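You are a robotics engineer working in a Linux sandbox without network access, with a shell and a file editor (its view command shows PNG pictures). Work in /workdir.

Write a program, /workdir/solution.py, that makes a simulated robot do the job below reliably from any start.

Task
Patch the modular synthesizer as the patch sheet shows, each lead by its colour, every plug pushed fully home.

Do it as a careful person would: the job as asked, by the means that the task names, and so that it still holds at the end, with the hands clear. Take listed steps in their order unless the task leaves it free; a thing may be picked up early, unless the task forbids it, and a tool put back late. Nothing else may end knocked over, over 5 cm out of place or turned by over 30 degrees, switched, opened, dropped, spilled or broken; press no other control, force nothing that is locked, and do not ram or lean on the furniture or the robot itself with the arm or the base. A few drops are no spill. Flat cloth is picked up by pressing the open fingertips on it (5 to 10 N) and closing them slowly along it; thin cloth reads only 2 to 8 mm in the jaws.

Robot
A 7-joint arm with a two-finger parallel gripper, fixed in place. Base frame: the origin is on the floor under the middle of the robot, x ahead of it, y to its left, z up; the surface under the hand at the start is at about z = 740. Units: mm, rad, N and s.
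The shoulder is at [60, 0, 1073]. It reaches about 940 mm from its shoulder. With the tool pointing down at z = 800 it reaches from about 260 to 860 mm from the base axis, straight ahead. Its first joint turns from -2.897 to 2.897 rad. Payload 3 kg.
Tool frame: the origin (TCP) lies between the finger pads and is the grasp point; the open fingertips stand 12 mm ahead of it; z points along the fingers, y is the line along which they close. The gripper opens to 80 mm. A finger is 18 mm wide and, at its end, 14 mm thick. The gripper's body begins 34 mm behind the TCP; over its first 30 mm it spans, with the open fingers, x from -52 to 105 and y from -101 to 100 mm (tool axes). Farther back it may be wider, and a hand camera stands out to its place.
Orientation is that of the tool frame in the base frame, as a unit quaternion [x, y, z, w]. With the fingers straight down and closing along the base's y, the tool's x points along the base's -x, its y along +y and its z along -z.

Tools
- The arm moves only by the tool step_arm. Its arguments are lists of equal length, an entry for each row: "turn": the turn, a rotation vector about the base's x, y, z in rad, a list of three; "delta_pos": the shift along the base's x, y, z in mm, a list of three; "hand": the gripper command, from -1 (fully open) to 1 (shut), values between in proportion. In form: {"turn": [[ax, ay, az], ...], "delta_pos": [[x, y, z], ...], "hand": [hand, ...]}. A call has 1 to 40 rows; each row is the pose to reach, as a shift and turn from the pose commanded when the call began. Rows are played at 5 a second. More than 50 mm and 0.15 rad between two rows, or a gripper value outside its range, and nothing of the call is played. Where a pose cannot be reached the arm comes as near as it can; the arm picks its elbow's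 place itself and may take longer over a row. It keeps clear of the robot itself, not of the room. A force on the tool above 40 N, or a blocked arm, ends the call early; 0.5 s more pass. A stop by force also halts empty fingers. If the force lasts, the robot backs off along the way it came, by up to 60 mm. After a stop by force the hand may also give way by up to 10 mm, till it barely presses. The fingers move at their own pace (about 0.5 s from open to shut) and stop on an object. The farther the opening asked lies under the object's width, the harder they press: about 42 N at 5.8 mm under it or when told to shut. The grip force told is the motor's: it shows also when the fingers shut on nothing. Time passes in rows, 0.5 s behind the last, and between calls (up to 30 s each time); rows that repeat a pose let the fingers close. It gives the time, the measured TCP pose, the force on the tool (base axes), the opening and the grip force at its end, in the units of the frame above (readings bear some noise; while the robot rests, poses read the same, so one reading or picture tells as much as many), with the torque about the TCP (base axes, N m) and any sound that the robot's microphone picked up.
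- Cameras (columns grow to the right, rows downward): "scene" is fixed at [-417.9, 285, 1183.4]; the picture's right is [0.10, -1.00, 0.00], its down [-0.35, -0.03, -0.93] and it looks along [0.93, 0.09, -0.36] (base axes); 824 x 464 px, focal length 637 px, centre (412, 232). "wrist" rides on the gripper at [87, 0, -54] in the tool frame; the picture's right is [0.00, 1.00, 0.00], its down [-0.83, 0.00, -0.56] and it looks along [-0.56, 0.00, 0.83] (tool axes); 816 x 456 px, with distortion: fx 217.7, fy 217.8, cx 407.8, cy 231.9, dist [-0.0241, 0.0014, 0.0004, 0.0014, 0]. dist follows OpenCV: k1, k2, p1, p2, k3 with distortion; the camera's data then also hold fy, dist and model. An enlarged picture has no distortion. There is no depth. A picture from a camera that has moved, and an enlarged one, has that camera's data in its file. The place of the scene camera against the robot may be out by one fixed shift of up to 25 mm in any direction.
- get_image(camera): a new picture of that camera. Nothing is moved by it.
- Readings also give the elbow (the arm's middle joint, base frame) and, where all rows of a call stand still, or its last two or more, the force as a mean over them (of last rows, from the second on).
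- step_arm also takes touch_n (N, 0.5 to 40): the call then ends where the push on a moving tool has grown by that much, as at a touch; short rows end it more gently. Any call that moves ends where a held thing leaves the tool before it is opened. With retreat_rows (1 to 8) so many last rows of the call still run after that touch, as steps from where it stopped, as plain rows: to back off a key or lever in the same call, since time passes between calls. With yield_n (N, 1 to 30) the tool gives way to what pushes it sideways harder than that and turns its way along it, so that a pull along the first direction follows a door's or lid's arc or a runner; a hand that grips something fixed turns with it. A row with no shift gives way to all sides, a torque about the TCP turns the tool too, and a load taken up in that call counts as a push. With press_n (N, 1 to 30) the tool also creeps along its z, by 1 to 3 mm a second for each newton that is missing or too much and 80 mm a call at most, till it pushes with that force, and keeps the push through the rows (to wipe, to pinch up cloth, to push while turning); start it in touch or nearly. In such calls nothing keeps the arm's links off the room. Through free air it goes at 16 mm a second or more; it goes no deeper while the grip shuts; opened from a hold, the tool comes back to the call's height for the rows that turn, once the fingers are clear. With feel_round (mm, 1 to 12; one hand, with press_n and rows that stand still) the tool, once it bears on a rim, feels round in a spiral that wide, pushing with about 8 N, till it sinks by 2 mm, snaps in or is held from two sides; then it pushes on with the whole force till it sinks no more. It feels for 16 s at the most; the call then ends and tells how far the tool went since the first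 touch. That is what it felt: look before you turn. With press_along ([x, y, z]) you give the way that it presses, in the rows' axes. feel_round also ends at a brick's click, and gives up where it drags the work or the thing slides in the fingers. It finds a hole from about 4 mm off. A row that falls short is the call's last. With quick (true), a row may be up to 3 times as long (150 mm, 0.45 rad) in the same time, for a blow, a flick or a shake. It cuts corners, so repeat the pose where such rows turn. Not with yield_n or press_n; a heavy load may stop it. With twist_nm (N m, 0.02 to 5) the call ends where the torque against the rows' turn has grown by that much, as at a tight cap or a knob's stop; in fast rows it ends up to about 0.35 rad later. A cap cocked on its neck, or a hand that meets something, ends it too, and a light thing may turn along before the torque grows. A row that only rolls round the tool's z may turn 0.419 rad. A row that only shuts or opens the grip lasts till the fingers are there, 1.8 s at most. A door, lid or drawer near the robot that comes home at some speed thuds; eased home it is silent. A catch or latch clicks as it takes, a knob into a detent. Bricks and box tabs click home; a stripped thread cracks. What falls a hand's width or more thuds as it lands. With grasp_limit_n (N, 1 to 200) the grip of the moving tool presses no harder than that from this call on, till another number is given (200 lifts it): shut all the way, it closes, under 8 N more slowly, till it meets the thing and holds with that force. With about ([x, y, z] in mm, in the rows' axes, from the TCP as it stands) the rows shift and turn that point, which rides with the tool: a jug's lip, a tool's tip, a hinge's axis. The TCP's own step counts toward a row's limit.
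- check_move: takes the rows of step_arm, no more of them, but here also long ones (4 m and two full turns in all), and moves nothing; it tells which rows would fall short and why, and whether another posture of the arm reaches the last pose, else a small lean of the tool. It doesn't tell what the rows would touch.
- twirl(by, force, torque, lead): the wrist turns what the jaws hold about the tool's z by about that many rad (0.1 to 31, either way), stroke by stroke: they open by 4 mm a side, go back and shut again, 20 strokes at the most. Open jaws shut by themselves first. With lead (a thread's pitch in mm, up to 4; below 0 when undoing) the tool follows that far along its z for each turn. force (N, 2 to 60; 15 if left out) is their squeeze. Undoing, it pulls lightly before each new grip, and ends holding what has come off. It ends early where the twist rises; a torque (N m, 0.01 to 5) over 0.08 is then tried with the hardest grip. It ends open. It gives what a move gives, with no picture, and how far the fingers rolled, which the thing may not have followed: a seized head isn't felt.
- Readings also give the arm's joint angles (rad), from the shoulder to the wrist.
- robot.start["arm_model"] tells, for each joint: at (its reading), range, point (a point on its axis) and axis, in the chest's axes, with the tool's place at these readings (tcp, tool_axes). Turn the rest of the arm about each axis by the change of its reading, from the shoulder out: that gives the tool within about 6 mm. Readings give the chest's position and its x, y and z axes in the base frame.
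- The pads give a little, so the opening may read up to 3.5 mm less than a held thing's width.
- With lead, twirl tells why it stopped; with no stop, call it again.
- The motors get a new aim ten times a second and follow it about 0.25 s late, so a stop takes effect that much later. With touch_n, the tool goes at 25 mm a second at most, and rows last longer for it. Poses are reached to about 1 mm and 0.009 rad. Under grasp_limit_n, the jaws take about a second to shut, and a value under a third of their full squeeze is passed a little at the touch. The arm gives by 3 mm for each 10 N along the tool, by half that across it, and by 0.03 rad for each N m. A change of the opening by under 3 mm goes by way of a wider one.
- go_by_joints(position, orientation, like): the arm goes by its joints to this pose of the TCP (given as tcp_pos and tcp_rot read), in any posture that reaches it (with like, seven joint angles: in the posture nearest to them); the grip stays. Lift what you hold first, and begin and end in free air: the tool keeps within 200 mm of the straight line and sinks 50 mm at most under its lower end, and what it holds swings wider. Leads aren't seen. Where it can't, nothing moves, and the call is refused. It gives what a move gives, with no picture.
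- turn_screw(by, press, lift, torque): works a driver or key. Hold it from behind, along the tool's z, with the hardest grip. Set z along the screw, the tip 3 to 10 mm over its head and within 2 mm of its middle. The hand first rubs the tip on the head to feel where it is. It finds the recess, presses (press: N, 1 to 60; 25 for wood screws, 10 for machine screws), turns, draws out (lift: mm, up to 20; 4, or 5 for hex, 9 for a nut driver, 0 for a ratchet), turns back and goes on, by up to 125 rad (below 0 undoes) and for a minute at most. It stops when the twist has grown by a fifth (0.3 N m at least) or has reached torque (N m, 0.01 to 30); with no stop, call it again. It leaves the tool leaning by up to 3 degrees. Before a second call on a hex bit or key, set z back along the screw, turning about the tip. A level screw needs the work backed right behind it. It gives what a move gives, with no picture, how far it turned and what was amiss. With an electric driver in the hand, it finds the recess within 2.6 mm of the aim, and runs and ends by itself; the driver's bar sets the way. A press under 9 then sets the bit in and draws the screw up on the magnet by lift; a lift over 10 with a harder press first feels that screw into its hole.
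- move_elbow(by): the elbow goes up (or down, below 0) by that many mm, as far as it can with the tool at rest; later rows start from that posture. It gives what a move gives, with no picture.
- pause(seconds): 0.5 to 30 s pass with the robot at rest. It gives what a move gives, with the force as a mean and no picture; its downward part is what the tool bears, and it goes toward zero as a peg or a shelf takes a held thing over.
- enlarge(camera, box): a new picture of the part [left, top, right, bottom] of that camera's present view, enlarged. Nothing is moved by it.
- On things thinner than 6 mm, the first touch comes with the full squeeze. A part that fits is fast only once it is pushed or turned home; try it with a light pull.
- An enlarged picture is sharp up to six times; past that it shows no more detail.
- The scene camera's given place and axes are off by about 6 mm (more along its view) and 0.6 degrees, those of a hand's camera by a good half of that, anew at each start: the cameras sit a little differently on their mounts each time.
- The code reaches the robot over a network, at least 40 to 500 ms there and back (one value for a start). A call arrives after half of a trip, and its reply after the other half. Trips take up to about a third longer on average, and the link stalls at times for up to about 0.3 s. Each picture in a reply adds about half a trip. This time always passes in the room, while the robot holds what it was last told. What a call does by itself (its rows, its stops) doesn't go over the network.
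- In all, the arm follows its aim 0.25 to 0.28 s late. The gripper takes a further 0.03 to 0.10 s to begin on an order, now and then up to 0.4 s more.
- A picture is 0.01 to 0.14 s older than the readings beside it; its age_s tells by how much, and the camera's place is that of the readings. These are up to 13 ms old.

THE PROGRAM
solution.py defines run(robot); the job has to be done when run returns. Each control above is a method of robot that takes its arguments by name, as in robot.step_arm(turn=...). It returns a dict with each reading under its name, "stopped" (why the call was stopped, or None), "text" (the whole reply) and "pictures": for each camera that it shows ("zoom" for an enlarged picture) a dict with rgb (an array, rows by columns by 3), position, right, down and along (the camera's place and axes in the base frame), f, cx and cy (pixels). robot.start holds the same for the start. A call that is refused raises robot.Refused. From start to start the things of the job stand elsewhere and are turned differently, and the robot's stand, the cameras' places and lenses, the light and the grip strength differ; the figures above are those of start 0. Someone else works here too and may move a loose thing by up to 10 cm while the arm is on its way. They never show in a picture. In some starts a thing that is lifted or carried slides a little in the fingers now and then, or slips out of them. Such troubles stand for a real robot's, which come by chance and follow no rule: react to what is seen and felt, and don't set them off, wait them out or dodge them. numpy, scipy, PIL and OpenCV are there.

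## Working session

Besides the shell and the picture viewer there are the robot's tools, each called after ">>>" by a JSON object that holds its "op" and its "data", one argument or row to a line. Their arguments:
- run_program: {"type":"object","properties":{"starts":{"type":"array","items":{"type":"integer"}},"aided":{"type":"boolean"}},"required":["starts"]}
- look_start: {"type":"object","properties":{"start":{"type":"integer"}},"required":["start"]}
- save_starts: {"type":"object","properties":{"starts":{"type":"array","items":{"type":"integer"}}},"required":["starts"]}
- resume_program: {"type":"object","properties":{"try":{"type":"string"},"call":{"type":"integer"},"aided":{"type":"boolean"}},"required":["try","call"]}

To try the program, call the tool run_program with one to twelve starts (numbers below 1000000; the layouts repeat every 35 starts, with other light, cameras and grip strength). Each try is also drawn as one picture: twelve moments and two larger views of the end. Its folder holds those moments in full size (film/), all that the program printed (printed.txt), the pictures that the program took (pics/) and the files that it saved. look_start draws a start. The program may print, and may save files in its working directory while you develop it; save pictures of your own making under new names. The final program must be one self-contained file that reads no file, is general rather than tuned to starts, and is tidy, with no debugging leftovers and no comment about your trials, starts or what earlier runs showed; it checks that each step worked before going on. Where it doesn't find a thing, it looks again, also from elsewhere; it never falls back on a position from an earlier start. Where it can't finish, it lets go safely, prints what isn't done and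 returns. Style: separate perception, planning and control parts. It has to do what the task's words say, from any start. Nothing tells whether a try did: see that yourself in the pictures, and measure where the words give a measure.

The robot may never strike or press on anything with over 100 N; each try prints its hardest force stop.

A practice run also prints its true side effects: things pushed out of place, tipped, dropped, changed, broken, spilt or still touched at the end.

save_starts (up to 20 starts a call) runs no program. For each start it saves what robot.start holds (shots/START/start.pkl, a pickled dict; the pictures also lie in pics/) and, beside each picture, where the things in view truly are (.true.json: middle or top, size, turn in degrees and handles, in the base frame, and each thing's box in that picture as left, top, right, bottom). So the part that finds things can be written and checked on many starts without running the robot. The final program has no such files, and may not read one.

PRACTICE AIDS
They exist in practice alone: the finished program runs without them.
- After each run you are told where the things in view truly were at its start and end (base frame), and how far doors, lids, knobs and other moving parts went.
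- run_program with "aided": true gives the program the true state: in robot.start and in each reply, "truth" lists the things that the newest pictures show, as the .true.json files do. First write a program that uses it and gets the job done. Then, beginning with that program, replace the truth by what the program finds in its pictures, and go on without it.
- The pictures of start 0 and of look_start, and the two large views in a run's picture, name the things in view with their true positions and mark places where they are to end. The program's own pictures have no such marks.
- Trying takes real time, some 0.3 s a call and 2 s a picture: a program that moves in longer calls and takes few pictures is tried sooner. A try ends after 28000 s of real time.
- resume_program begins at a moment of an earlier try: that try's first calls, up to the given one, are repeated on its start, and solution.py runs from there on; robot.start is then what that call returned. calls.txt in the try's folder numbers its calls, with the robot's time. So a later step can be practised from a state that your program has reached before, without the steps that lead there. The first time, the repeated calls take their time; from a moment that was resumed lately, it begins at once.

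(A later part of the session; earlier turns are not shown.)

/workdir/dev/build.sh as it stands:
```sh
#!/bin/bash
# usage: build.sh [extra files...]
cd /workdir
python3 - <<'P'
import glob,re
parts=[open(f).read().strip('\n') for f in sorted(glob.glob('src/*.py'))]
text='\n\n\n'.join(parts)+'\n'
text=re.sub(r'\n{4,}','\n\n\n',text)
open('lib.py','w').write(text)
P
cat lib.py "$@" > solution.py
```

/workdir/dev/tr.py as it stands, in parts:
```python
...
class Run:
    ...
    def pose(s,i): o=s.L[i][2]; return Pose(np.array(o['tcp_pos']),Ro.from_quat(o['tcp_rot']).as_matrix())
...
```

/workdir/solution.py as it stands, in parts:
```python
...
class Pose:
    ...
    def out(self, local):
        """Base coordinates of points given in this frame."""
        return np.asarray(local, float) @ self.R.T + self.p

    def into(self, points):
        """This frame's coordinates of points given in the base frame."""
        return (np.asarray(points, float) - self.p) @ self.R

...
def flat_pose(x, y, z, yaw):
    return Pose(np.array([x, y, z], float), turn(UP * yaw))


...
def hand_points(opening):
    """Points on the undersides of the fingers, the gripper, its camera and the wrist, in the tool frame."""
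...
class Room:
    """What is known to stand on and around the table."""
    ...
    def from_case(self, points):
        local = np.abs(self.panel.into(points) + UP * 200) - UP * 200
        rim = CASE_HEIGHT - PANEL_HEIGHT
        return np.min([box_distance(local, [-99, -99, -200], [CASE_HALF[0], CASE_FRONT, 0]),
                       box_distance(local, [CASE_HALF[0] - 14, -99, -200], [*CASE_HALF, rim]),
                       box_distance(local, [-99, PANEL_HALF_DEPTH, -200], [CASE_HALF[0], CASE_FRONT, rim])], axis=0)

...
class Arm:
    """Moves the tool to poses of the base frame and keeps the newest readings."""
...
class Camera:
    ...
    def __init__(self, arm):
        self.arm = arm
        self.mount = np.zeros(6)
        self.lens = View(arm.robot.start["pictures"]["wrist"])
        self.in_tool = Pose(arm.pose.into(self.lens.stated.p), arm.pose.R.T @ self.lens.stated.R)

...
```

>>> {"op": "run_program", "data": {
  "starts": [228,1001,1002,1003,1004,1005,1006,1007,1008,1009,1010,1011],
  "aided": true
}}

```text
start 228: the program ran to its end; ended at 29 s after 21 calls; force stops 0; side effects: none; picture: runs/043_start228/film.png
truly, at the start (base frame, mm): blue patch lead middle [262.0, 502.0, 742.0]; blue patch plug middle [167.0, 450.0, 745.0], turned -59.0 degrees; blue patch plug middle [190.0, 411.0, 745.0], turned -59.0 degrees; red patch lead middle [362.0, 448.0, 742.0]; red patch plug middle [249.0, 448.0, 746.0], turned -78.0 degrees; red patch plug middle [258.0, 403.0, 745.0], turned -78.0 degrees; green patch lead middle [400.0, 107.0, 742.0]; green patch plug middle [264.0, 245.0, 745.0], turned -138.0 degrees; green patch plug middle [536.0, -31.0, 745.0], turned -138.0 degrees; orange patch lead middle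 [794.0, 176.0, 742.0]; orange patch plug middle [687.0, 140.0, 745.0], turned -59.0 degrees; orange patch plug middle [710.0, 100.0, 745.0], turned -59.0 degrees; purple patch lead middle [709.0, 15.0, 742.0]; purple patch plug middle [630.0, -67.0, 745.0], turned -32.0 degrees; purple patch plug middle [669.0, -91.0, 745.0], turned -32.0 degrees; modular synthesizer middle [476.0, 273.0, 768.0], turned -38.0 degrees
truly, at the end (base frame, mm): blue patch lead middle [262.0, 502.0, 742.0]; blue patch plug middle [167.0, 450.0, 745.0], turned -59.0 degrees; blue patch plug middle [190.0, 411.0, 745.0], turned -59.0 degrees; red patch lead middle [362.0, 448.0, 742.0]; red patch plug middle [249.0, 448.0, 746.0], turned -78.0 degrees; red patch plug middle [258.0, 403.0, 745.0], turned -78.0 degrees; green patch lead middle [400.0, 107.0, 742.0]; green patch plug middle [264.0, 245.0, 745.0], turned -138.0 degrees; green patch plug middle [536.0, -31.0, 745.0], turned -138.0 degrees; orange patch lead middle [794.0, 176.0, 742.0]; orange patch plug middle [687.0, 140.0, 745.0], turned -59.0 degrees; orange patch plug middle [710.0, 100.0, 745.0], turned -59.0 degrees; purple patch lead middle [709.0, 15.0, 742.0]; purple patch plug middle [630.0, -67.0, 745.0], turned -32.0 degrees; purple patch plug middle [669.0, -91.0, 745.0], turned -32.0 degrees; modular synthesizer middle [476.0, 273.0, 768.0], turned -38.0 degrees
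[0.94, 0.9, 'miss 0.038', 'discs 1.00/0.00'] b0.3 r5.6 g1.9 o8.12 p11.13  [0.95 1.   1.06] [2, 3, 2, 3, 2] 134664

start 1001: the program ran to its end; ended at 29 s after 21 calls; force stops 0; side effects: none; picture: runs/043_start1001/film.png
truly, at the start (base frame, mm): blue patch lead middle [278.0, 501.0, 742.0]; blue patch plug middle [194.0, 422.0, 745.0], turned -29.0 degrees; blue patch plug middle [234.0, 400.0, 745.0], turned -29.0 degrees; red patch lead middle [485.0, 531.0, 742.0]; red patch plug middle [376.0, 506.0, 745.0], turned -69.0 degrees; red patch plug middle [393.0, 463.0, 745.0], turned -69.0 degrees; green patch lead middle [454.0, 150.0, 742.0]; green patch plug middle [320.0, 290.0, 745.0], turned -139.0 degrees; green patch plug middle [588.0, 10.0, 745.0], turned -139.0 degrees; orange patch lead middle [754.0, 149.0, 742.0]; orange patch plug middle [676.0, 68.0, 745.0], turned -32.0 degrees; orange patch plug middle [714.0, 43.0, 745.0], turned -32.0 degrees; purple patch lead middle [841.0, 93.0, 742.0]; purple patch plug middle [776.0, 0.0, 745.0], turned -23.0 degrees; purple patch plug middle [818.0, -18.0, 745.0], turned -23.0 degrees; modular synthesizer middle [534.0, 234.0, 768.0], turned -46.0 degrees
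truly, at the end (base frame, mm): blue patch lead middle [278.0, 501.0, 742.0]; blue patch plug middle [194.0, 422.0, 745.0], turned -29.0 degrees; blue patch plug middle [234.0, 400.0, 745.0], turned -29.0 degrees; red patch lead middle [485.0, 531.0, 742.0]; red patch plug middle [376.0, 506.0, 745.0], turned -69.0 degrees; red patch plug middle [393.0, 463.0, 745.0], turned -69.0 degrees; green patch lead middle [454.0, 150.0, 742.0]; green patch plug middle [320.0, 290.0, 745.0], turned -139.0 degrees; green patch plug middle [588.0, 10.0, 745.0], turned -139.0 degrees; orange patch lead middle [754.0, 149.0, 742.0]; orange patch plug middle [676.0, 68.0, 745.0], turned -32.0 degrees; orange patch plug middle [714.0, 43.0, 745.0], turned -32.0 degrees; purple patch lead middle [841.0, 93.0, 742.0]; purple patch plug middle [776.0, 0.0, 745.0], turned -23.0 degrees; purple patch plug middle [818.0, -18.0, 745.0], turned -23.0 degrees; modular synthesizer middle [534.0, 234.0, 768.0], turned -46.0 degrees
[0.94, 0.91, 'miss 0.026', 'discs 1.00/0.00'] b0.3 r5.6 g1.9 o8.12 p11.13  [0.95 1.01 1.06] [3, 3, 2, 3, 3] 166978

start 1002: the program ran to its end; ended at 22 s after 21 calls; force stops 0; side effects: none; picture: runs/043_start1002/film.png
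truly, at the start (base frame, mm): blue patch lead middle [249.0, 647.0, 742.0]; blue patch plug middle [158.0, 580.0, 745.0], turned -42.0 degrees; blue patch plug middle [192.0, 550.0, 745.0], turned -42.0 degrees; red patch lead middle [355.0, 625.0, 742.0]; red patch plug middle [247.0, 590.0, 745.0], turned -61.0 degrees; red patch plug middle [270.0, 550.0, 745.0], turned -61.0 degrees; green patch lead middle [365.0, 292.0, 742.0]; green patch plug middle [246.0, 446.0, 745.0], turned -145.0 degrees; green patch plug middle [483.0, 139.0, 745.0], turned -145.0 degrees; orange patch lead middle [693.0, 301.0, 742.0]; orange patch plug middle [606.0, 241.0, 745.0], turned -35.0 degrees; orange patch plug middle [643.0, 215.0, 745.0], turned -35.0 degrees; purple patch lead middle [762.0, 177.0, 742.0]; purple patch plug middle [661.0, 127.0, 745.0], turned -52.0 degrees; purple patch plug middle [689.0, 91.0, 745.0], turned -52.0 degrees; modular synthesizer middle [452.0, 395.0, 768.0], turned -42.0 degrees
truly, at the end (base frame, mm): blue patch lead middle [249.0, 647.0, 742.0]; blue patch plug middle [158.0, 580.0, 745.0], turned -42.0 degrees; blue patch plug middle [192.0, 550.0, 745.0], turned -42.0 degrees; red patch lead middle [355.0, 625.0, 742.0]; red patch plug middle [247.0, 590.0, 745.0], turned -61.0 degrees; red patch plug middle [270.0, 550.0, 745.0], turned -61.0 degrees; green patch lead middle [365.0, 292.0, 742.0]; green patch plug middle [246.0, 446.0, 745.0], turned -145.0 degrees; green patch plug middle [483.0, 139.0, 745.0], turned -145.0 degrees; orange patch lead middle [693.0, 301.0, 742.0]; orange patch plug middle [606.0, 241.0, 745.0], turned -35.0 degrees; orange patch plug middle [643.0, 215.0, 745.0], turned -35.0 degrees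; purple patch lead middle [762.0, 177.0, 742.0]; purple patch plug middle [661.0, 127.0, 745.0], turned -52.0 degrees; purple patch plug middle [689.0, 91.0, 745.0], turned -52.0 degrees; modular synthesizer middle [452.0, 395.0, 768.0], turned -42.0 degrees
[0.78, 0.93, 'miss 0.033', 'discs 1.00/0.00'] b0.3 r5.6 g1.9 o8.12 p11.13  [0.98 0.99 1.04] [3, 3, 3, 3, 3] 161405

start 1003: the program ran to its end; ended at 22 s after 21 calls; force stops 0; side effects: none; picture: runs/043_start1003/film.png
truly, at the start (base frame, mm): blue patch lead middle [226.0, 473.0, 742.0]; blue patch plug middle [113.0, 469.0, 745.0], turned -76.0 degrees; blue patch plug middle [123.0, 424.0, 745.0], turned -76.0 degrees; red patch lead middle [309.0, 405.0, 742.0]; red patch plug middle [208.0, 352.0, 745.0], turned -51.0 degrees; red patch plug middle [237.0, 317.0, 745.0], turned -51.0 degrees; green patch lead middle [326.0, 124.0, 742.0]; green patch plug middle [193.0, 264.0, 745.0], turned -139.0 degrees; green patch plug middle [460.0, -17.0, 745.0], turned -140.0 degrees; orange patch lead middle [626.0, 102.0, 742.0]; orange patch plug middle [552.0, 16.0, 745.0], turned -29.0 degrees; orange patch plug middle [592.0, -6.0, 745.0], turned -29.0 degrees; purple patch lead middle [638.0, 12.0, 742.0]; purple patch plug middle [560.0, -73.0, 745.0], turned -26.0 degrees; purple patch plug middle [602.0, -94.0, 745.0], turned -26.0 degrees; address label middle [143.0, 564.0, 815.0], turned -45.0 degrees
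truly, at the end (base frame, mm): blue patch lead middle [226.0, 473.0, 742.0]; blue patch plug middle [113.0, 469.0, 745.0], turned -76.0 degrees; blue patch plug middle [123.0, 424.0, 745.0], turned -76.0 degrees; red patch lead middle [309.0, 405.0, 742.0]; green patch lead middle [326.0, 124.0, 742.0]; green patch plug middle [460.0, -17.0, 745.0], turned -140.0 degrees; orange patch lead middle [626.0, 102.0, 742.0]; orange patch plug middle [552.0, 16.0, 745.0], turned -29.0 degrees; orange patch plug middle [592.0, -6.0, 745.0], turned -29.0 degrees; purple patch lead middle [638.0, 12.0, 742.0]; purple patch plug middle [560.0, -73.0, 745.0], turned -26.0 degrees; purple patch plug middle [602.0, -94.0, 745.0], turned -26.0 degrees; modular synthesizer middle [456.0, 234.0, 768.0], turned -49.0 degrees; patch sheet middle [663.0, 385.0, 873.0], turned -44.0 degrees
[0.65, 0.95, 0.9, 'miss 0.029', 'discs 1.00/0.00'] b0.3 r5.6 g1.9 o8.12 p11.13  [0.97 0.98 1.05] [3, 2, 3, 3, 3] 137640

start 1004: the program ran to its end; ended at 28 s after 21 calls; force stops 0; side effects: none; picture: runs/043_start1004/film.png
truly, at the start (base frame, mm): blue patch lead middle [310.0, 566.0, 742.0]; blue patch plug middle [208.0, 517.0, 745.0], turned -52.0 degrees; blue patch plug middle [236.0, 480.0, 745.0], turned -53.0 degrees; red patch lead middle [422.0, 531.0, 742.0]; red patch plug middle [320.0, 498.0, 745.0], turned -73.0 degrees; red patch plug middle [334.0, 455.0, 745.0], turned -73.0 degrees; green patch lead middle [505.0, 218.0, 742.0]; green patch plug middle [360.0, 346.0, 745.0], turned -134.0 degrees; green patch plug middle [651.0, 90.0, 745.0], turned -134.0 degrees; orange patch lead middle [791.0, 227.0, 742.0]; orange patch plug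 middle [694.0, 170.0, 745.0], turned -48.0 degrees; orange patch plug middle [724.0, 136.0, 745.0], turned -48.0 degrees; purple patch lead middle [866.0, 68.0, 742.0]; purple patch plug middle [755.0, 45.0, 745.0], turned -67.0 degrees; purple patch plug middle [773.0, 3.0, 745.0], turned -67.0 degrees; address label middle [249.0, 670.0, 815.0], turned -45.0 degrees
truly, at the end (base frame, mm): blue patch lead middle [310.0, 566.0, 742.0]; blue patch plug middle [208.0, 517.0, 745.0], turned -52.0 degrees; blue patch plug middle [236.0, 480.0, 745.0], turned -53.0 degrees; red patch lead middle [422.0, 531.0, 742.0]; red patch plug middle [320.0, 498.0, 745.0], turned -73.0 degrees; red patch plug middle [334.0, 455.0, 745.0], turned -73.0 degrees; green patch lead middle [505.0, 218.0, 742.0]; green patch plug middle [360.0, 346.0, 745.0], turned -134.0 degrees; green patch plug middle [651.0, 90.0, 745.0], turned -134.0 degrees; orange patch lead middle [791.0, 227.0, 742.0]; orange patch plug middle [694.0, 170.0, 745.0], turned -48.0 degrees; orange patch plug middle [724.0, 136.0, 745.0], turned -48.0 degrees; purple patch lead middle [866.0, 68.0, 742.0]; purple patch plug middle [755.0, 45.0, 745.0], turned -67.0 degrees; purple patch plug middle [773.0, 3.0, 745.0], turned -67.0 degrees; modular synthesizer middle [565.0, 374.0, 768.0], turned -42.0 degrees
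[0.94, 0.93, 'miss 0.034', 'discs 1.00/0.00'] b0.3 r5.6 g1.9 o8.12 p11.13  [0.96 0.99 1.06] [3, 3, 3, 3, 3] 147921

start 1005: the program ran to its end; ended at 25 s after 21 calls; force stops 0; side effects: none; picture: runs/043_start1005/film.png
truly, at the start (base frame, mm): blue patch lead middle [142.0, 581.0, 742.0]; blue patch plug middle [56.0, 502.0, 745.0], turned -26.0 degrees; blue patch plug middle [97.0, 482.0, 745.0], turned -26.0 degrees; red patch lead middle [232.0, 538.0, 742.0]; red patch plug middle [146.0, 465.0, 745.0], turned -38.0 degrees; red patch plug middle [182.0, 437.0, 745.0], turned -38.0 degrees; green patch lead middle [255.0, 216.0, 742.0]; green patch plug middle [126.0, 361.0, 745.0], turned -141.0 degrees; green patch plug middle [384.0, 71.0, 745.0], turned -141.0 degrees; orange patch lead middle [555.0, 213.0, 742.0]; orange patch plug middle [492.0, 119.0, 745.0], turned -22.0 degrees; orange patch plug middle [534.0, 102.0, 745.0], turned -22.0 degrees; purple patch lead middle [768.0, 114.0, 742.0]; purple patch plug middle [656.0, 99.0, 745.0], turned -71.0 degrees; purple patch plug middle [671.0, 56.0, 745.0], turned -71.0 degrees; modular synthesizer middle [381.0, 322.0, 768.0], turned -40.0 degrees
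truly, at the end (base frame, mm): blue patch lead middle [142.0, 581.0, 742.0]; blue patch plug middle [56.0, 502.0, 745.0], turned -26.0 degrees; blue patch plug middle [97.0, 482.0, 745.0], turned -26.0 degrees; red patch lead middle [232.0, 538.0, 742.0]; red patch plug middle [146.0, 465.0, 745.0], turned -38.0 degrees; red patch plug middle [182.0, 437.0, 745.0], turned -38.0 degrees; green patch lead middle [255.0, 216.0, 742.0]; green patch plug middle [126.0, 361.0, 745.0], turned -141.0 degrees; green patch plug middle [384.0, 71.0, 745.0], turned -141.0 degrees; orange patch lead middle [555.0, 213.0, 742.0]; orange patch plug middle [492.0, 119.0, 745.0], turned -22.0 degrees; orange patch plug middle [534.0, 102.0, 745.0], turned -22.0 degrees; purple patch lead middle [768.0, 114.0, 742.0]; purple patch plug middle [656.0, 99.0, 745.0], turned -71.0 degrees; purple patch plug middle [671.0, 56.0, 745.0], turned -71.0 degrees; modular synthesizer middle [381.0, 322.0, 768.0], turned -40.0 degrees
[0.9, 0.93, 'miss 0.031', 'discs 1.00/0.00'] b0.3 r5.6 g1.9 o8.12 p11.13  [0.96 1.   1.05] [3, 3, 3, 3, 2] 113013

start 1006: the program ran to its end; ended at 22 s after 21 calls; force stops 0; side effects: none; picture: runs/043_start1006/film.png
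truly, at the start (base frame, mm): blue patch lead middle [345.0, 527.0, 742.0]; blue patch plug middle [246.0, 472.0, 745.0], turned -49.0 degrees; blue patch plug middle [276.0, 437.0, 745.0], turned -50.0 degrees; red patch lead middle [393.0, 482.0, 742.0]; red patch plug middle [305.0, 412.0, 745.0], turned -41.0 degrees; red patch plug middle [339.0, 381.0, 745.0], turned -41.0 degrees; green patch lead middle [370.0, 176.0, 742.0]; green patch plug middle [246.0, 326.0, 745.0], turned -144.0 degrees; green patch plug middle [493.0, 26.0, 745.0], turned -144.0 degrees; orange patch lead middle [636.0, 72.0, 742.0]; orange patch plug middle [565.0, -16.0, 745.0], turned -27.0 degrees; orange patch plug middle [605.0, -37.0, 745.0], turned -28.0 degrees; purple patch lead middle [862.0, 127.0, 742.0]; purple patch plug middle [791.0, 39.0, 745.0], turned -27.0 degrees; purple patch plug middle [831.0, 18.0, 745.0], turned -27.0 degrees; modular synthesizer middle [532.0, 265.0, 768.0], turned -42.0 degrees
truly, at the end (base frame, mm): blue patch lead middle [345.0, 527.0, 742.0]; blue patch plug middle [246.0, 472.0, 745.0], turned -49.0 degrees; blue patch plug middle [276.0, 437.0, 745.0], turned -50.0 degrees; red patch lead middle [393.0, 482.0, 742.0]; red patch plug middle [305.0, 412.0, 745.0], turned -41.0 degrees; red patch plug middle [339.0, 381.0, 745.0], turned -41.0 degrees; green patch lead middle [370.0, 176.0, 742.0]; green patch plug middle [246.0, 326.0, 745.0], turned -144.0 degrees; green patch plug middle [493.0, 26.0, 745.0], turned -144.0 degrees; orange patch lead middle [636.0, 72.0, 742.0]; orange patch plug middle [565.0, -16.0, 745.0], turned -27.0 degrees; orange patch plug middle [605.0, -37.0, 745.0], turned -28.0 degrees; purple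 patch lead middle [862.0, 127.0, 742.0]; purple patch plug middle [791.0, 39.0, 745.0], turned -27.0 degrees; purple patch plug middle [831.0, 18.0, 745.0], turned -27.0 degrees; modular synthesizer middle [532.0, 265.0, 768.0], turned -42.0 degrees
[0.94, 0.91, 'miss 0.026', 'discs 1.00/0.00'] b0.3 r5.6 g1.9 o8.12 p11.13  [0.97 1.   1.03] [3, 3, 2, 3, 3] 171994

start 1007: the program ran to its end; ended at 29 s after 21 calls; force stops 0; side effects: none; picture: runs/043_start1007/film.png
truly, at the start (base frame, mm): blue patch lead middle [582.0, -211.0, 742.0]; blue patch plug middle [518.0, -116.0, 745.0], turned -131.0 degrees; blue patch plug middle [488.0, -151.0, 745.0], turned -131.0 degrees; red patch lead middle [541.0, -345.0, 742.0]; red patch plug middle [478.0, -251.0, 745.0], turned -135.0 degrees; red patch plug middle [446.0, -283.0, 745.0], turned -135.0 degrees; green patch lead middle [239.0, -279.0, 742.0]; green patch plug middle [387.0, -153.0, 745.0], turned 127.0 degrees; green patch plug middle [91.0, -404.0, 745.0], turned 127.0 degrees; orange patch lead middle [175.0, -624.0, 742.0]; orange patch plug middle [97.0, -541.0, 745.0], turned -123.0 degrees; orange patch plug middle [72.0, -580.0, 745.0], turned -123.0 degrees; purple patch lead middle [251.0, -739.0, 744.0]; purple patch plug middle [178.0, -651.0, 745.0], turned -127.0 degrees; purple patch plug middle [151.0, -687.0, 745.0], turned -127.0 degrees; address label middle [635.0, -143.0, 815.0], turned -135.0 degrees
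truly, at the end (base frame, mm): blue patch lead middle [582.0, -211.0, 742.0]; blue patch plug middle [518.0, -116.0, 745.0], turned -131.0 degrees; blue patch plug middle [488.0, -151.0, 745.0], turned -131.0 degrees; red patch lead middle [541.0, -345.0, 742.0]; red patch plug middle [478.0, -251.0, 745.0], turned -135.0 degrees; red patch plug middle [446.0, -283.0, 745.0], turned -135.0 degrees; green patch plug middle [387.0, -153.0, 745.0], turned 127.0 degrees; green patch plug middle [91.0, -404.0, 745.0], turned 127.0 degrees; orange patch lead middle [175.0, -624.0, 742.0]; orange patch plug middle [97.0, -541.0, 745.0], turned -123.0 degrees; orange patch plug middle [72.0, -580.0, 745.0], turned -123.0 degrees; purple patch lead middle [251.0, -739.0, 744.0]; purple patch plug middle [178.0, -651.0, 745.0], turned -127.0 degrees; purple patch plug middle [151.0, -687.0, 745.0], turned -127.0 degrees; modular synthesizer middle [291.0, -427.0, 768.0], turned -141.0 degrees; patch sheet middle [491.0, -635.0, 873.0], turned -132.0 degrees
[0.64, 0.94, 0.91, 'miss 0.026', 'discs 1.00/0.00'] b0.3 r5.6 g1.9 o8.12 p11.13  [0.96 1.   1.05] [3, 1, 2, 2, 3] 176690

start 1008: the program ran to its end; ended at 22 s after 21 calls; force stops 0; side effects: none; picture: runs/043_start1008/film.png
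truly, at the start (base frame, mm): blue patch lead middle [171.0, 451.0, 742.0]; blue patch plug middle [106.0, 355.0, 745.0], turned -14.0 degrees; blue patch plug middle [151.0, 344.0, 745.0], turned -14.0 degrees; red patch lead middle [376.0, 465.0, 742.0]; red patch plug middle [264.0, 452.0, 745.0], turned -71.0 degrees; red patch plug middle [279.0, 408.0, 745.0], turned -71.0 degrees; green patch lead middle [395.0, 73.0, 742.0]; green patch plug middle [251.0, 204.0, 745.0], turned -135.0 degrees; green patch plug middle [538.0, -57.0, 745.0], turned -135.0 degrees; orange patch lead middle [696.0, 137.0, 742.0]; orange patch plug middle [620.0, 82.0, 745.0], turned -44.0 degrees; orange patch plug middle [653.0, 50.0, 745.0], turned -44.0 degrees; purple patch lead middle [808.0, 88.0, 742.0]; purple patch plug middle [703.0, 45.0, 745.0], turned -56.0 degrees; purple patch plug middle [729.0, 7.0, 745.0], turned -56.0 degrees; modular synthesizer middle [443.0, 223.0, 768.0], turned -53.0 degrees
truly, at the end (base frame, mm): blue patch lead middle [171.0, 451.0, 742.0]; blue patch plug middle [106.0, 355.0, 745.0], turned -14.0 degrees; blue patch plug middle [151.0, 344.0, 745.0], turned -14.0 degrees; red patch lead middle [376.0, 465.0, 742.0]; red patch plug middle [264.0, 452.0, 745.0], turned -71.0 degrees; red patch plug middle [279.0, 408.0, 745.0], turned -71.0 degrees; green patch lead middle [395.0, 73.0, 742.0]; green patch plug middle [251.0, 204.0, 745.0], turned -135.0 degrees; green patch plug middle [538.0, -57.0, 745.0], turned -135.0 degrees; orange patch lead middle [696.0, 137.0, 742.0]; orange patch plug middle [620.0, 82.0, 745.0], turned -44.0 degrees; orange patch plug middle [653.0, 50.0, 745.0], turned -44.0 degrees; purple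 patch lead middle [808.0, 88.0, 742.0]; purple patch plug middle [703.0, 45.0, 745.0], turned -56.0 degrees; purple patch plug middle [729.0, 7.0, 745.0], turned -56.0 degrees; modular synthesizer middle [443.0, 223.0, 768.0], turned -53.0 degrees
[0.9, 0.91, 'miss 0.035', 'discs 1.00/0.00'] b0.3 r5.6 g1.9 o8.12 p11.13  [0.97 0.99 1.04] [3, 1, 3, 2, 3] 168272

start 1009: the program ran to its end; ended at 23 s after 21 calls; force stops 0; side effects: none; picture: runs/043_start1009/film.png
truly, at the start (base frame, mm): blue patch lead middle [732.0, 163.0, 743.0]; blue patch plug middle [620.0, 188.0, 745.0], turned -89.0 degrees; blue patch plug middle [624.0, 118.0, 746.0], turned -77.0 degrees; red patch lead middle [604.0, 137.0, 742.0]; red patch plug middle [512.0, 203.0, 745.0], turned -113.0 degrees; red patch plug middle [494.0, 161.0, 745.0], turned -114.0 degrees; green patch lead middle [432.0, -51.0, 742.0]; green patch plug middle [441.0, 143.0, 745.0], turned 174.0 degrees; green patch plug middle [422.0, -245.0, 745.0], turned 174.0 degrees; orange patch lead middle [554.0, -288.0, 742.0]; orange patch plug middle [444.0, -315.0, 745.0], turned -64.0 degrees; orange patch plug middle [464.0, -356.0, 745.0], turned -65.0 degrees; purple patch lead middle [546.0, -465.0, 742.0]; purple patch plug middle [447.0, -411.0, 745.0], turned -107.0 degrees; purple patch plug middle [433.0, -455.0, 745.0], turned -107.0 degrees; address label middle [600.0, 348.0, 815.0], turned -90.0 degrees
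truly, at the end (base frame, mm): blue patch lead middle [732.0, 163.0, 743.0]; blue patch plug middle [620.0, 188.0, 745.0], turned -89.0 degrees; blue patch plug middle [624.0, 118.0, 746.0], turned -77.0 degrees; red patch lead middle [604.0, 137.0, 742.0]; red patch plug middle [512.0, 203.0, 745.0], turned -113.0 degrees; red patch plug middle [494.0, 161.0, 745.0], turned -114.0 degrees; green patch lead middle [432.0, -51.0, 742.0]; green patch plug middle [441.0, 143.0, 745.0], turned 174.0 degrees; green patch plug middle [422.0, -245.0, 745.0], turned 174.0 degrees; orange patch lead middle [554.0, -288.0, 742.0]; orange patch plug middle [444.0, -315.0, 745.0], turned -64.0 degrees; orange patch plug middle [464.0, -356.0, 745.0], turned -65.0 degrees; purple patch lead middle [546.0, -465.0, 742.0]; purple patch plug middle [447.0, -411.0, 745.0], turned -107.0 degrees; purple patch plug middle [433.0, -455.0, 745.0], turned -107.0 degrees; modular synthesizer middle [596.0, -98.0, 768.0], turned -85.0 degrees
[0.95, 0.94, 'miss 0.037', 'discs 0.90/0.00'] b0.3 r5.6 g1.9 o8.12 p11.13  [0.94 1.   1.07] [2, 2, 2, 1, 2] 91066

start 1010: the program ran to its end; ended at 27 s after 21 calls; force stops 0; side effects: none; picture: runs/043_start1010/film.png
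truly, at the start (base frame, mm): blue patch lead middle [400.0, 594.0, 742.0]; blue patch plug middle [316.0, 528.0, 745.0], turned -40.0 degrees; blue patch plug middle [350.0, 498.0, 745.0], turned -40.0 degrees; red patch lead middle [410.0, 408.0, 742.0]; red patch plug middle [298.0, 388.0, 745.0], turned -68.0 degrees; red patch plug middle [315.0, 345.0, 745.0], turned -68.0 degrees; green patch lead middle [369.0, 158.0, 742.0]; green patch plug middle [246.0, 308.0, 745.0], turned -143.0 degrees; green patch plug middle [493.0, 9.0, 745.0], turned -144.0 degrees; orange patch lead middle [686.0, 85.0, 742.0]; orange patch plug middle [611.0, 1.0, 745.0], turned -30.0 degrees; orange patch plug middle [650.0, -23.0, 745.0], turned -30.0 degrees; purple patch lead middle [752.0, -51.0, 742.0]; purple patch plug middle [649.0, -97.0, 745.0], turned -54.0 degrees; purple patch plug middle [676.0, -134.0, 745.0], turned -54.0 degrees; modular synthesizer middle [509.0, 219.0, 768.0], turned -41.0 degrees
truly, at the end (base frame, mm): blue patch lead middle [400.0, 594.0, 742.0]; blue patch plug middle [316.0, 528.0, 745.0], turned -40.0 degrees; blue patch plug middle [350.0, 498.0, 745.0], turned -40.0 degrees; red patch lead middle [410.0, 408.0, 742.0]; red patch plug middle [298.0, 388.0, 745.0], turned -68.0 degrees; red patch plug middle [315.0, 345.0, 745.0], turned -68.0 degrees; green patch lead middle [369.0, 158.0, 742.0]; green patch plug middle [246.0, 308.0, 745.0], turned -143.0 degrees; green patch plug middle [493.0, 9.0, 745.0], turned -144.0 degrees; orange patch lead middle [686.0, 85.0, 742.0]; orange patch plug middle [611.0, 1.0, 745.0], turned -30.0 degrees; orange patch plug middle [650.0, -23.0, 745.0], turned -30.0 degrees; purple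 patch lead middle [752.0, -51.0, 742.0]; purple patch plug middle [649.0, -97.0, 745.0], turned -54.0 degrees; purple patch plug middle [676.0, -134.0, 745.0], turned -54.0 degrees; modular synthesizer middle [509.0, 219.0, 768.0], turned -41.0 degrees
[0.94, 0.93, 'miss 0.030', 'discs 1.00/0.00'] b0.3 r5.6 g1.9 o8.12 p11.13  [0.95 0.99 1.07] [1, 3, 2, 3, 3] 152701

start 1011: the program ran to its end; ended at 31 s after 21 calls; force stops 0; side effects: none; picture: runs/043_start1011/film.png
truly, at the start (base frame, mm): blue patch lead middle [170.0, 601.0, 742.0]; blue patch plug middle [91.0, 517.0, 745.0], turned -24.0 degrees; blue patch plug middle [133.0, 498.0, 745.0], turned -24.0 degrees; red patch lead middle [395.0, 649.0, 742.0]; red patch plug middle [299.0, 589.0, 745.0], turned -46.0 degrees; red patch plug middle [331.0, 555.0, 745.0], turned -46.0 degrees; green patch lead middle [335.0, 296.0, 742.0]; green patch plug middle [199.0, 433.0, 745.0], turned -138.0 degrees; green patch plug middle [472.0, 158.0, 745.0], turned -138.0 degrees; orange patch lead middle [676.0, 205.0, 742.0]; orange patch plug middle [567.0, 174.0, 745.0], turned -63.0 degrees; orange patch plug middle [588.0, 134.0, 745.0], turned -63.0 degrees; purple patch lead middle [589.0, 167.0, 744.0]; purple patch plug middle [495.0, 105.0, 745.0], turned -40.0 degrees; purple patch plug middle [530.0, 75.0, 745.0], turned -40.0 degrees; modular synthesizer middle [445.0, 362.0, 768.0], turned -43.0 degrees
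truly, at the end (base frame, mm): blue patch lead middle [170.0, 601.0, 742.0]; blue patch plug middle [91.0, 517.0, 745.0], turned -24.0 degrees; blue patch plug middle [133.0, 498.0, 745.0], turned -24.0 degrees; red patch lead middle [395.0, 649.0, 742.0]; red patch plug middle [299.0, 589.0, 745.0], turned -46.0 degrees; red patch plug middle [331.0, 555.0, 745.0], turned -46.0 degrees; green patch lead middle [335.0, 296.0, 742.0]; green patch plug middle [199.0, 433.0, 745.0], turned -138.0 degrees; green patch plug middle [472.0, 158.0, 745.0], turned -138.0 degrees; orange patch lead middle [676.0, 205.0, 742.0]; orange patch plug middle [567.0, 174.0, 745.0], turned -63.0 degrees; orange patch plug middle [588.0, 134.0, 745.0], turned -63.0 degrees; purple patch lead middle [589.0, 167.0, 744.0]; purple patch plug middle [495.0, 105.0, 745.0], turned -40.0 degrees; purple patch plug middle [530.0, 75.0, 745.0], turned -40.0 degrees; modular synthesizer middle [445.0, 362.0, 768.0], turned -43.0 degrees
[0.94, 0.94, 'miss 0.019', 'discs 1.00/0.00'] b0.3 r5.6 g1.9 o8.12 p11.13  [0.94 1.02 1.05] [3, 3, 3, 3, 3] 98445
```

```bash
cd /workdir; dev/build.sh; cat runs/042_start236/printed.txt; ls runs/042_start236/film; awk '{printf "%s:%s:%s ", $1,$2,substr($4,1,4)}' runs/042_start236/calls.txt | cut -c1-3200; ls runs/042_start236/pics | grep png | tr '\n' ' ' | cut -c1-1500
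```

```text
The red lead: something is under the hand.
The red lead: something is under the hand.
The red lead: something is under the hand.
The patch is done.
00_0s.png
01_34s.png
02_92s.png
03_116s.png
04_156s.png
05_203s.png
06_295s.png
07_374s.png
08_474s.png
09_616s.png
10_863s.png
11_1011s.png
1:2.3:step 2:2.5:get_ 3:3.8:step 4:3.9:get_ 5:4.2:enla 6:7.5:step 7:7.7:enla 8:8.0:get_ 9:9.2:step 10:9.3:get_ 11:10.7:step 12:10.9:get_ 13:16.4:step 14:16.6:enla 15:16.8:get_ 16:18.2:step 17:18.4:get_ 18:19.7:step 19:19.9:get_ 20:23.6:step 21:23.9:enla 22:33.9:step 23:34.2:enla 24:36.1:step 25:36.4:enla 26:44.3:step 27:44.5:enla 28:46.1:step 29:49.7:step 30:52.4:step 31:53.6:step 32:67.1:step 33:67.3:enla 34:67.6:enla 35:69.2:step 36:70.5:step 37:76.5:step 38:77.5:step 39:85.0:step 40:85.2:enla 41:87.2:step 42:87.3:enla 43:87.6:enla 44:89.7:step 45:91.5:step 46:93.5:step 47:95.1:step 48:96.0:step 49:97.3:step 50:102.6:step 51:106.2:step 52:106.4:get_ 53:108.8:step 54:109.0:get_ 55:111.4:step 56:111.5:get_ 57:115.9:step 58:116.2:enla 59:118.2:step 60:118.3:enla 61:124.9:step 62:125.0:enla 63:126.4:step 64:129.7:step 65:132.3:step 66:133.6:step 67:146.9:step 68:147.1:enla 69:147.3:enla 70:149.0:step 71:150.3:step 72:156.3:step 73:157.3:step 74:168.0:step 75:168.2:enla 76:170.4:step 77:170.5:enla 78:170.8:enla 79:172.9:step 80:174.7:step 81:176.7:step 82:178.4:step 83:179.3:step 84:180.4:step 85:185.7:step 86:189.7:step 87:189.8:enla 88:191.8:step 89:192.0:enla 90:197.6:step 91:197.8:enla 92:199.3:step 93:202.9:step 94:204.5:step 95:205.9:step 96:206.9:step 97:208.1:step 98:211.3:step 99:211.5:enla 100:214.1:step 101:214.2:enla 102:216.2:step 103:216.3:enla 104:222.6:step 105:222.7:enla 106:224.4:step 107:227.7:step 108:229.0:step 109:230.3:step 110:231.5:step 111:232.6:step 112:235.9:step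 113:236.0:enla 114:238.6:step 115:238.7:enla 116:240.7:step 117:240.9:enla 118:246.4:step 119:246.6:enla 120:248.4:step 121:252.0:step 122:253.4:step 123:254.8:step 124:255.8:step 125:257.3:step 126:260.3:step 127:260.5:enla 128:263.1:step 129:263.2:enla 130:265.2:step 131:265.4:enla 132:272.4:step 133:272.5:enla 134:274.2:step 135:277.8:step 136:281.1:step 137:282.4:step 138:295.3:step 139:295.5:enla 140:295.7:enla 141:297.3:step 142:298.2:step 143:304.1:step 144:305.2:step 145:315.3:step 146:315.4:enla 147:317.4:step 148:317.6:enla 149:317.9:enla 150:319.9:step 151:321.8:step 152:323.4:step 153:325.1:step 154:325.9:step 155:327.3:step 156:332.6:step 157:336.3:step 158:336.5:get_ 159:338.8:step 160:339.0:get_ 161:341.4:step 162:341.7:get_ 163:345.4:step 164:345.7:enla 165:347.7:step 166:347.8:enla 167:352.6:step 168:352.7:enla 169:354.6:step 170:358.0:step 171:360.1:step 172:361.4:step 173:373.8:step 174:373.9:enla 175:374.2:enla 176:375.8:step 177:377.1:step 178:383.0:step 179:384.1:step 180:397.0:step 181:397.2:enla 182:399.2:step 183:399.4:enla 184:399.6:enla 185:401.7:step 186:403.6:step 187:405.5:step 188:407.2:step 189:408.1:step 190:409.9:step 191:415.2:step 192:419.3:step 193:419.4:enla 194:421.4:step 195:421.6:enla 196:427.5:step 197:427.7:enla 198:429.0:step 199:432.3:step 200:434.6:step 201:435.9:step 202:449.8:step 203:450.0:enla 204:450.3:enla 205:451.9:step 206:453.2:step 207:459.1:step 208:460.2:step 209:469.3:step 210:469.4:enla 211:471.4:step 212:471.6:enla 213:471.9:enla 214:474.2:step 215:476.0:step 216:477.8:step 217:479.5:step 218:480.3:step 219:481.4:step 220:486.7:step 221:489.2:step 222:489.4:get_ 223:491.7:step 224:491.9:get_ 225:494
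000_scene.png 000_wrist.png 002_wrist.png 004_wrist.png 005_zoom.png 008_zoom.png 009_wrist.png 011_wrist.png 013_wrist.png 016_zoom.png 017_wrist.png 019_wrist.png 021_wrist.png 024_zoom.png 027_zoom.png 029_zoom.png 032_zoom.png 040_zoom.png 041_zoom.png 049_zoom.png 051_zoom.png 052_zoom.png 064_wrist.png 067_wrist.png 069_wrist.png 072_zoom.png 074_zoom.png 077_zoom.png 085_zoom.png 086_zoom.png 094_zoom.png 096_zoom.png 097_zoom.png 108_zoom.png 110_zoom.png 112_zoom.png 121_zoom.png 124_zoom.png 126_zoom.png 128_zoom.png 137_zoom.png 139_zoom.png 142_zoom.png 144_zoom.png 153_zoom.png 155_zoom.png 157_zoom.png 160_zoom.png 167_zoom.png 168_zoom.png 175_zoom.png 177_zoom.png 178_zoom.png 188_wrist.png 190_wrist.png 192_wrist.png 194_zoom.png 196_zoom.png 199_zoom.png 206_zoom.png 207_zoom.png 214_zoom.png 216_zoom.png 217_zoom.png 227_zoom.png 229_zoom.png 231_zoom.png 238_zoom.png 239_zoom.png 245_zoom.png 247_zoom.png 248_zoom.png 258_wrist.png 260_wrist.png 262_wrist.png 264_zoom.png 267_zoom.png 269_wrist.png 271_wrist.png 273_wrist.png 275_zoom.png 284_zoom.png 286_zoom.png 287_zoom.png 297_zoom.png 299_zoom.png 301_zoom.png 307_zoom.png 308_zoom.png 315_zoom.png 317_zoom.png 318_zoom.png 333_zoom.png 335_zoom.png 337_zoom.png 353_zoom.png 354_zoom.png 360_zoom.png 362_zoom.png 363_zoom.png 373_wrist.png 375_wrist.png 377_wrist.png 379_zoom.png 381_zoom.png 383_zoom.png 389_zoom.png 390_zoom.png 397_zoom.png 399_zoom.png 400_zoom.png 409_zoom.png 411_zoom.png 414_zo
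```

```bash
cd /workdir; python3 - <<'E'
import cv2,numpy as np
P='runs/042_start236/'
ims=[cv2.resize(cv2.imread(P+n),(640,360)) for n in ('pics/112_zoom.png','film/05_203s.png','pics/128_zoom.png','pics/144_zoom.png','pics/160_zoom.png','pics/110_zoom.png')]
cv2.imwrite('v/x.png',np.vstack([np.hstack(ims[:2]),np.hstack(ims[2:4]),np.hstack(ims[4:])]))
E
```

```text
(no output)
```

View /workdir/v/x.png

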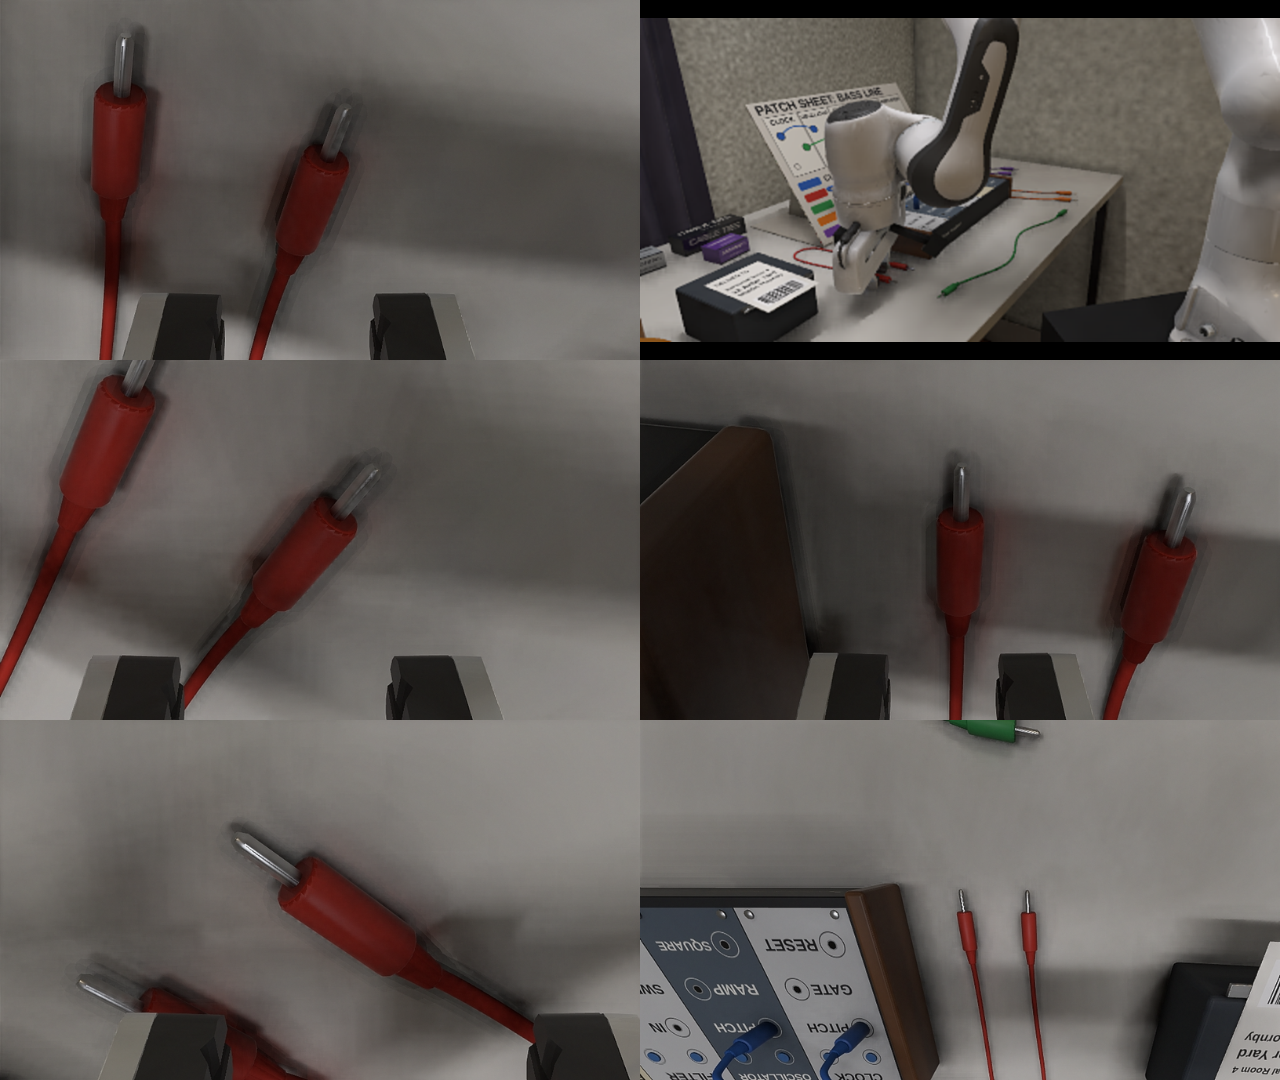

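```bash
cd /workdir; cat > dev/x_peek.py <<'E'


def run(robot):
    print(robot.start["text"])
    arm = Arm(robot)
    panel = flat_pose(532.5, 265.0, 792.0, np.radians(-42.0))
    pts = arm.pose.out(hand_points(arm.gap))
    room = Room(panel, flat_pose(5000, 0, 740, 0), panel)
    d = room.from_case(pts)
    for i in np.argsort(d)[:4]:
        print(hand_points(arm.gap)[i], panel.into(pts[i]).round(1), d[i].round(1))
    print("lowest", pts[:, 2].min(), "tcp in panel", panel.into(arm.pose.p), panel.R.T @ arm.pose.R)
    robot.get_image(camera="wrist")
    robot.get_image(camera="scene")
E
dev/build.sh dev/x_peek.py; sed -i 's/        self.lens = View(arm.robot.start\["pictures"\]\["wrist"\])/&/' solution.py; python3 -c "import solution"
```

```text
(no output)
```

>>> {"op": "resume_program", "data": {
  "try": "042_start236",
  "call": 95,
  "aided": true
}}

```text
start 236: the program ran to its end; ended at 206 s after 2 calls; force stops 0; side effects: none; picture: runs/044_start236/film.png
truly, at the start (base frame, mm): blue patch lead middle [345.0, 527.0, 742.0]; blue patch plug middle [246.0, 472.0, 745.0], turned -49.0 degrees; blue patch plug middle [276.0, 437.0, 745.0], turned -50.0 degrees; red patch lead middle [393.0, 482.0, 742.0]; red patch plug middle [305.0, 412.0, 745.0], turned -41.0 degrees; red patch plug middle [339.0, 381.0, 745.0], turned -41.0 degrees; green patch lead middle [370.0, 176.0, 742.0]; green patch plug middle [246.0, 326.0, 745.0], turned -144.0 degrees; green patch plug middle [493.0, 26.0, 745.0], turned -144.0 degrees; orange patch lead middle [636.0, 72.0, 742.0]; orange patch plug middle [565.0, -16.0, 745.0], turned -27.0 degrees; orange patch plug middle [605.0, -37.0, 745.0], turned -28.0 degrees; purple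 patch lead middle [862.0, 127.0, 742.0]; purple patch plug middle [791.0, 39.0, 745.0], turned -27.0 degrees; purple patch plug middle [831.0, 18.0, 745.0], turned -27.0 degrees; modular synthesizer middle [532.0, 265.0, 768.0], turned -42.0 degrees
truly, at the end (base frame, mm): blue patch lead middle [471.0, 415.0, 847.0]; blue patch plug middle [479.0, 330.0, 803.0], turned -12.0 degrees; blue patch plug middle [430.0, 374.0, 803.0], turned 38.0 degrees; red patch lead middle [393.0, 481.0, 742.0]; red patch plug middle [305.0, 412.0, 746.0], turned -41.0 degrees; red patch plug middle [339.0, 381.0, 745.0], turned -41.0 degrees; green patch lead middle [370.0, 176.0, 742.0]; green patch plug middle [246.0, 326.0, 745.0], turned -144.0 degrees; green patch plug middle [493.0, 26.0, 745.0], turned -144.0 degrees; orange patch lead middle [636.0, 72.0, 742.0]; orange patch plug middle [565.0, -16.0, 745.0], turned -27.0 degrees; orange patch plug middle [605.0, -37.0, 745.0], turned -28.0 degrees; purple patch lead middle [862.0, 127.0, 742.0]; purple patch plug middle [791.0, 39.0, 745.0], turned -27.0 degrees; purple patch plug middle [831.0, 18.0, 745.0], turned -27.0 degrees; label feeder middle [232.0, 583.0, 777.0], turned -45.0 degrees
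time: 205.9
tcp_pos: [308.9, 420.4, 755.7]
tcp_rot: [-0.531, 0.845, -0.053, 0.032]
contact_force: [0.2, 0.5, -0.3]
moment: [0.0, 0.02, 0.0]
finger_gap: 29.4
finger_force: 0.0
joint angles: [0.639, 0.534, 0.33, 2.332, -0.827, 0.396, 0.585]
elbow: [228.7, 156.5, 1302.1]
joints allow a turn about the tool's z of: [2.793, -4.363]
chest position: [-0.0, 0.0, 1073.1]
chest axes: [[1.0, 0.0, 0.0], [0.0, 1.0, 0.0], [0.0, 0.0, 1.0]]
stopped in row 4: the force on the tool changed by as much as was asked; the commanded pose now lies on the row's line, as far along as the tool got
[ 20.  -91.8 -34. ] [-181.2  -28.9    8.8] 5.3
[  -7. -102.  -34.] [-1.79e+02 -1.00e-01  1.00e+01] 6.0
[   7. -102.  -34.] [-175.1  -13.6   10.1] 6.1
[  20. -102.  -34.] [-171.4  -26.    10.1] 6.1
lowest 740.2255093171865 tcp in panel [-270.1500792  -34.1328977  -36.3      ] [[ 0.28037892 -0.95245523  0.1192338 ]
 [-0.95988687 -0.27849222  0.03254671]
 [ 0.0022064  -0.12357637 -0.99233261]]
```

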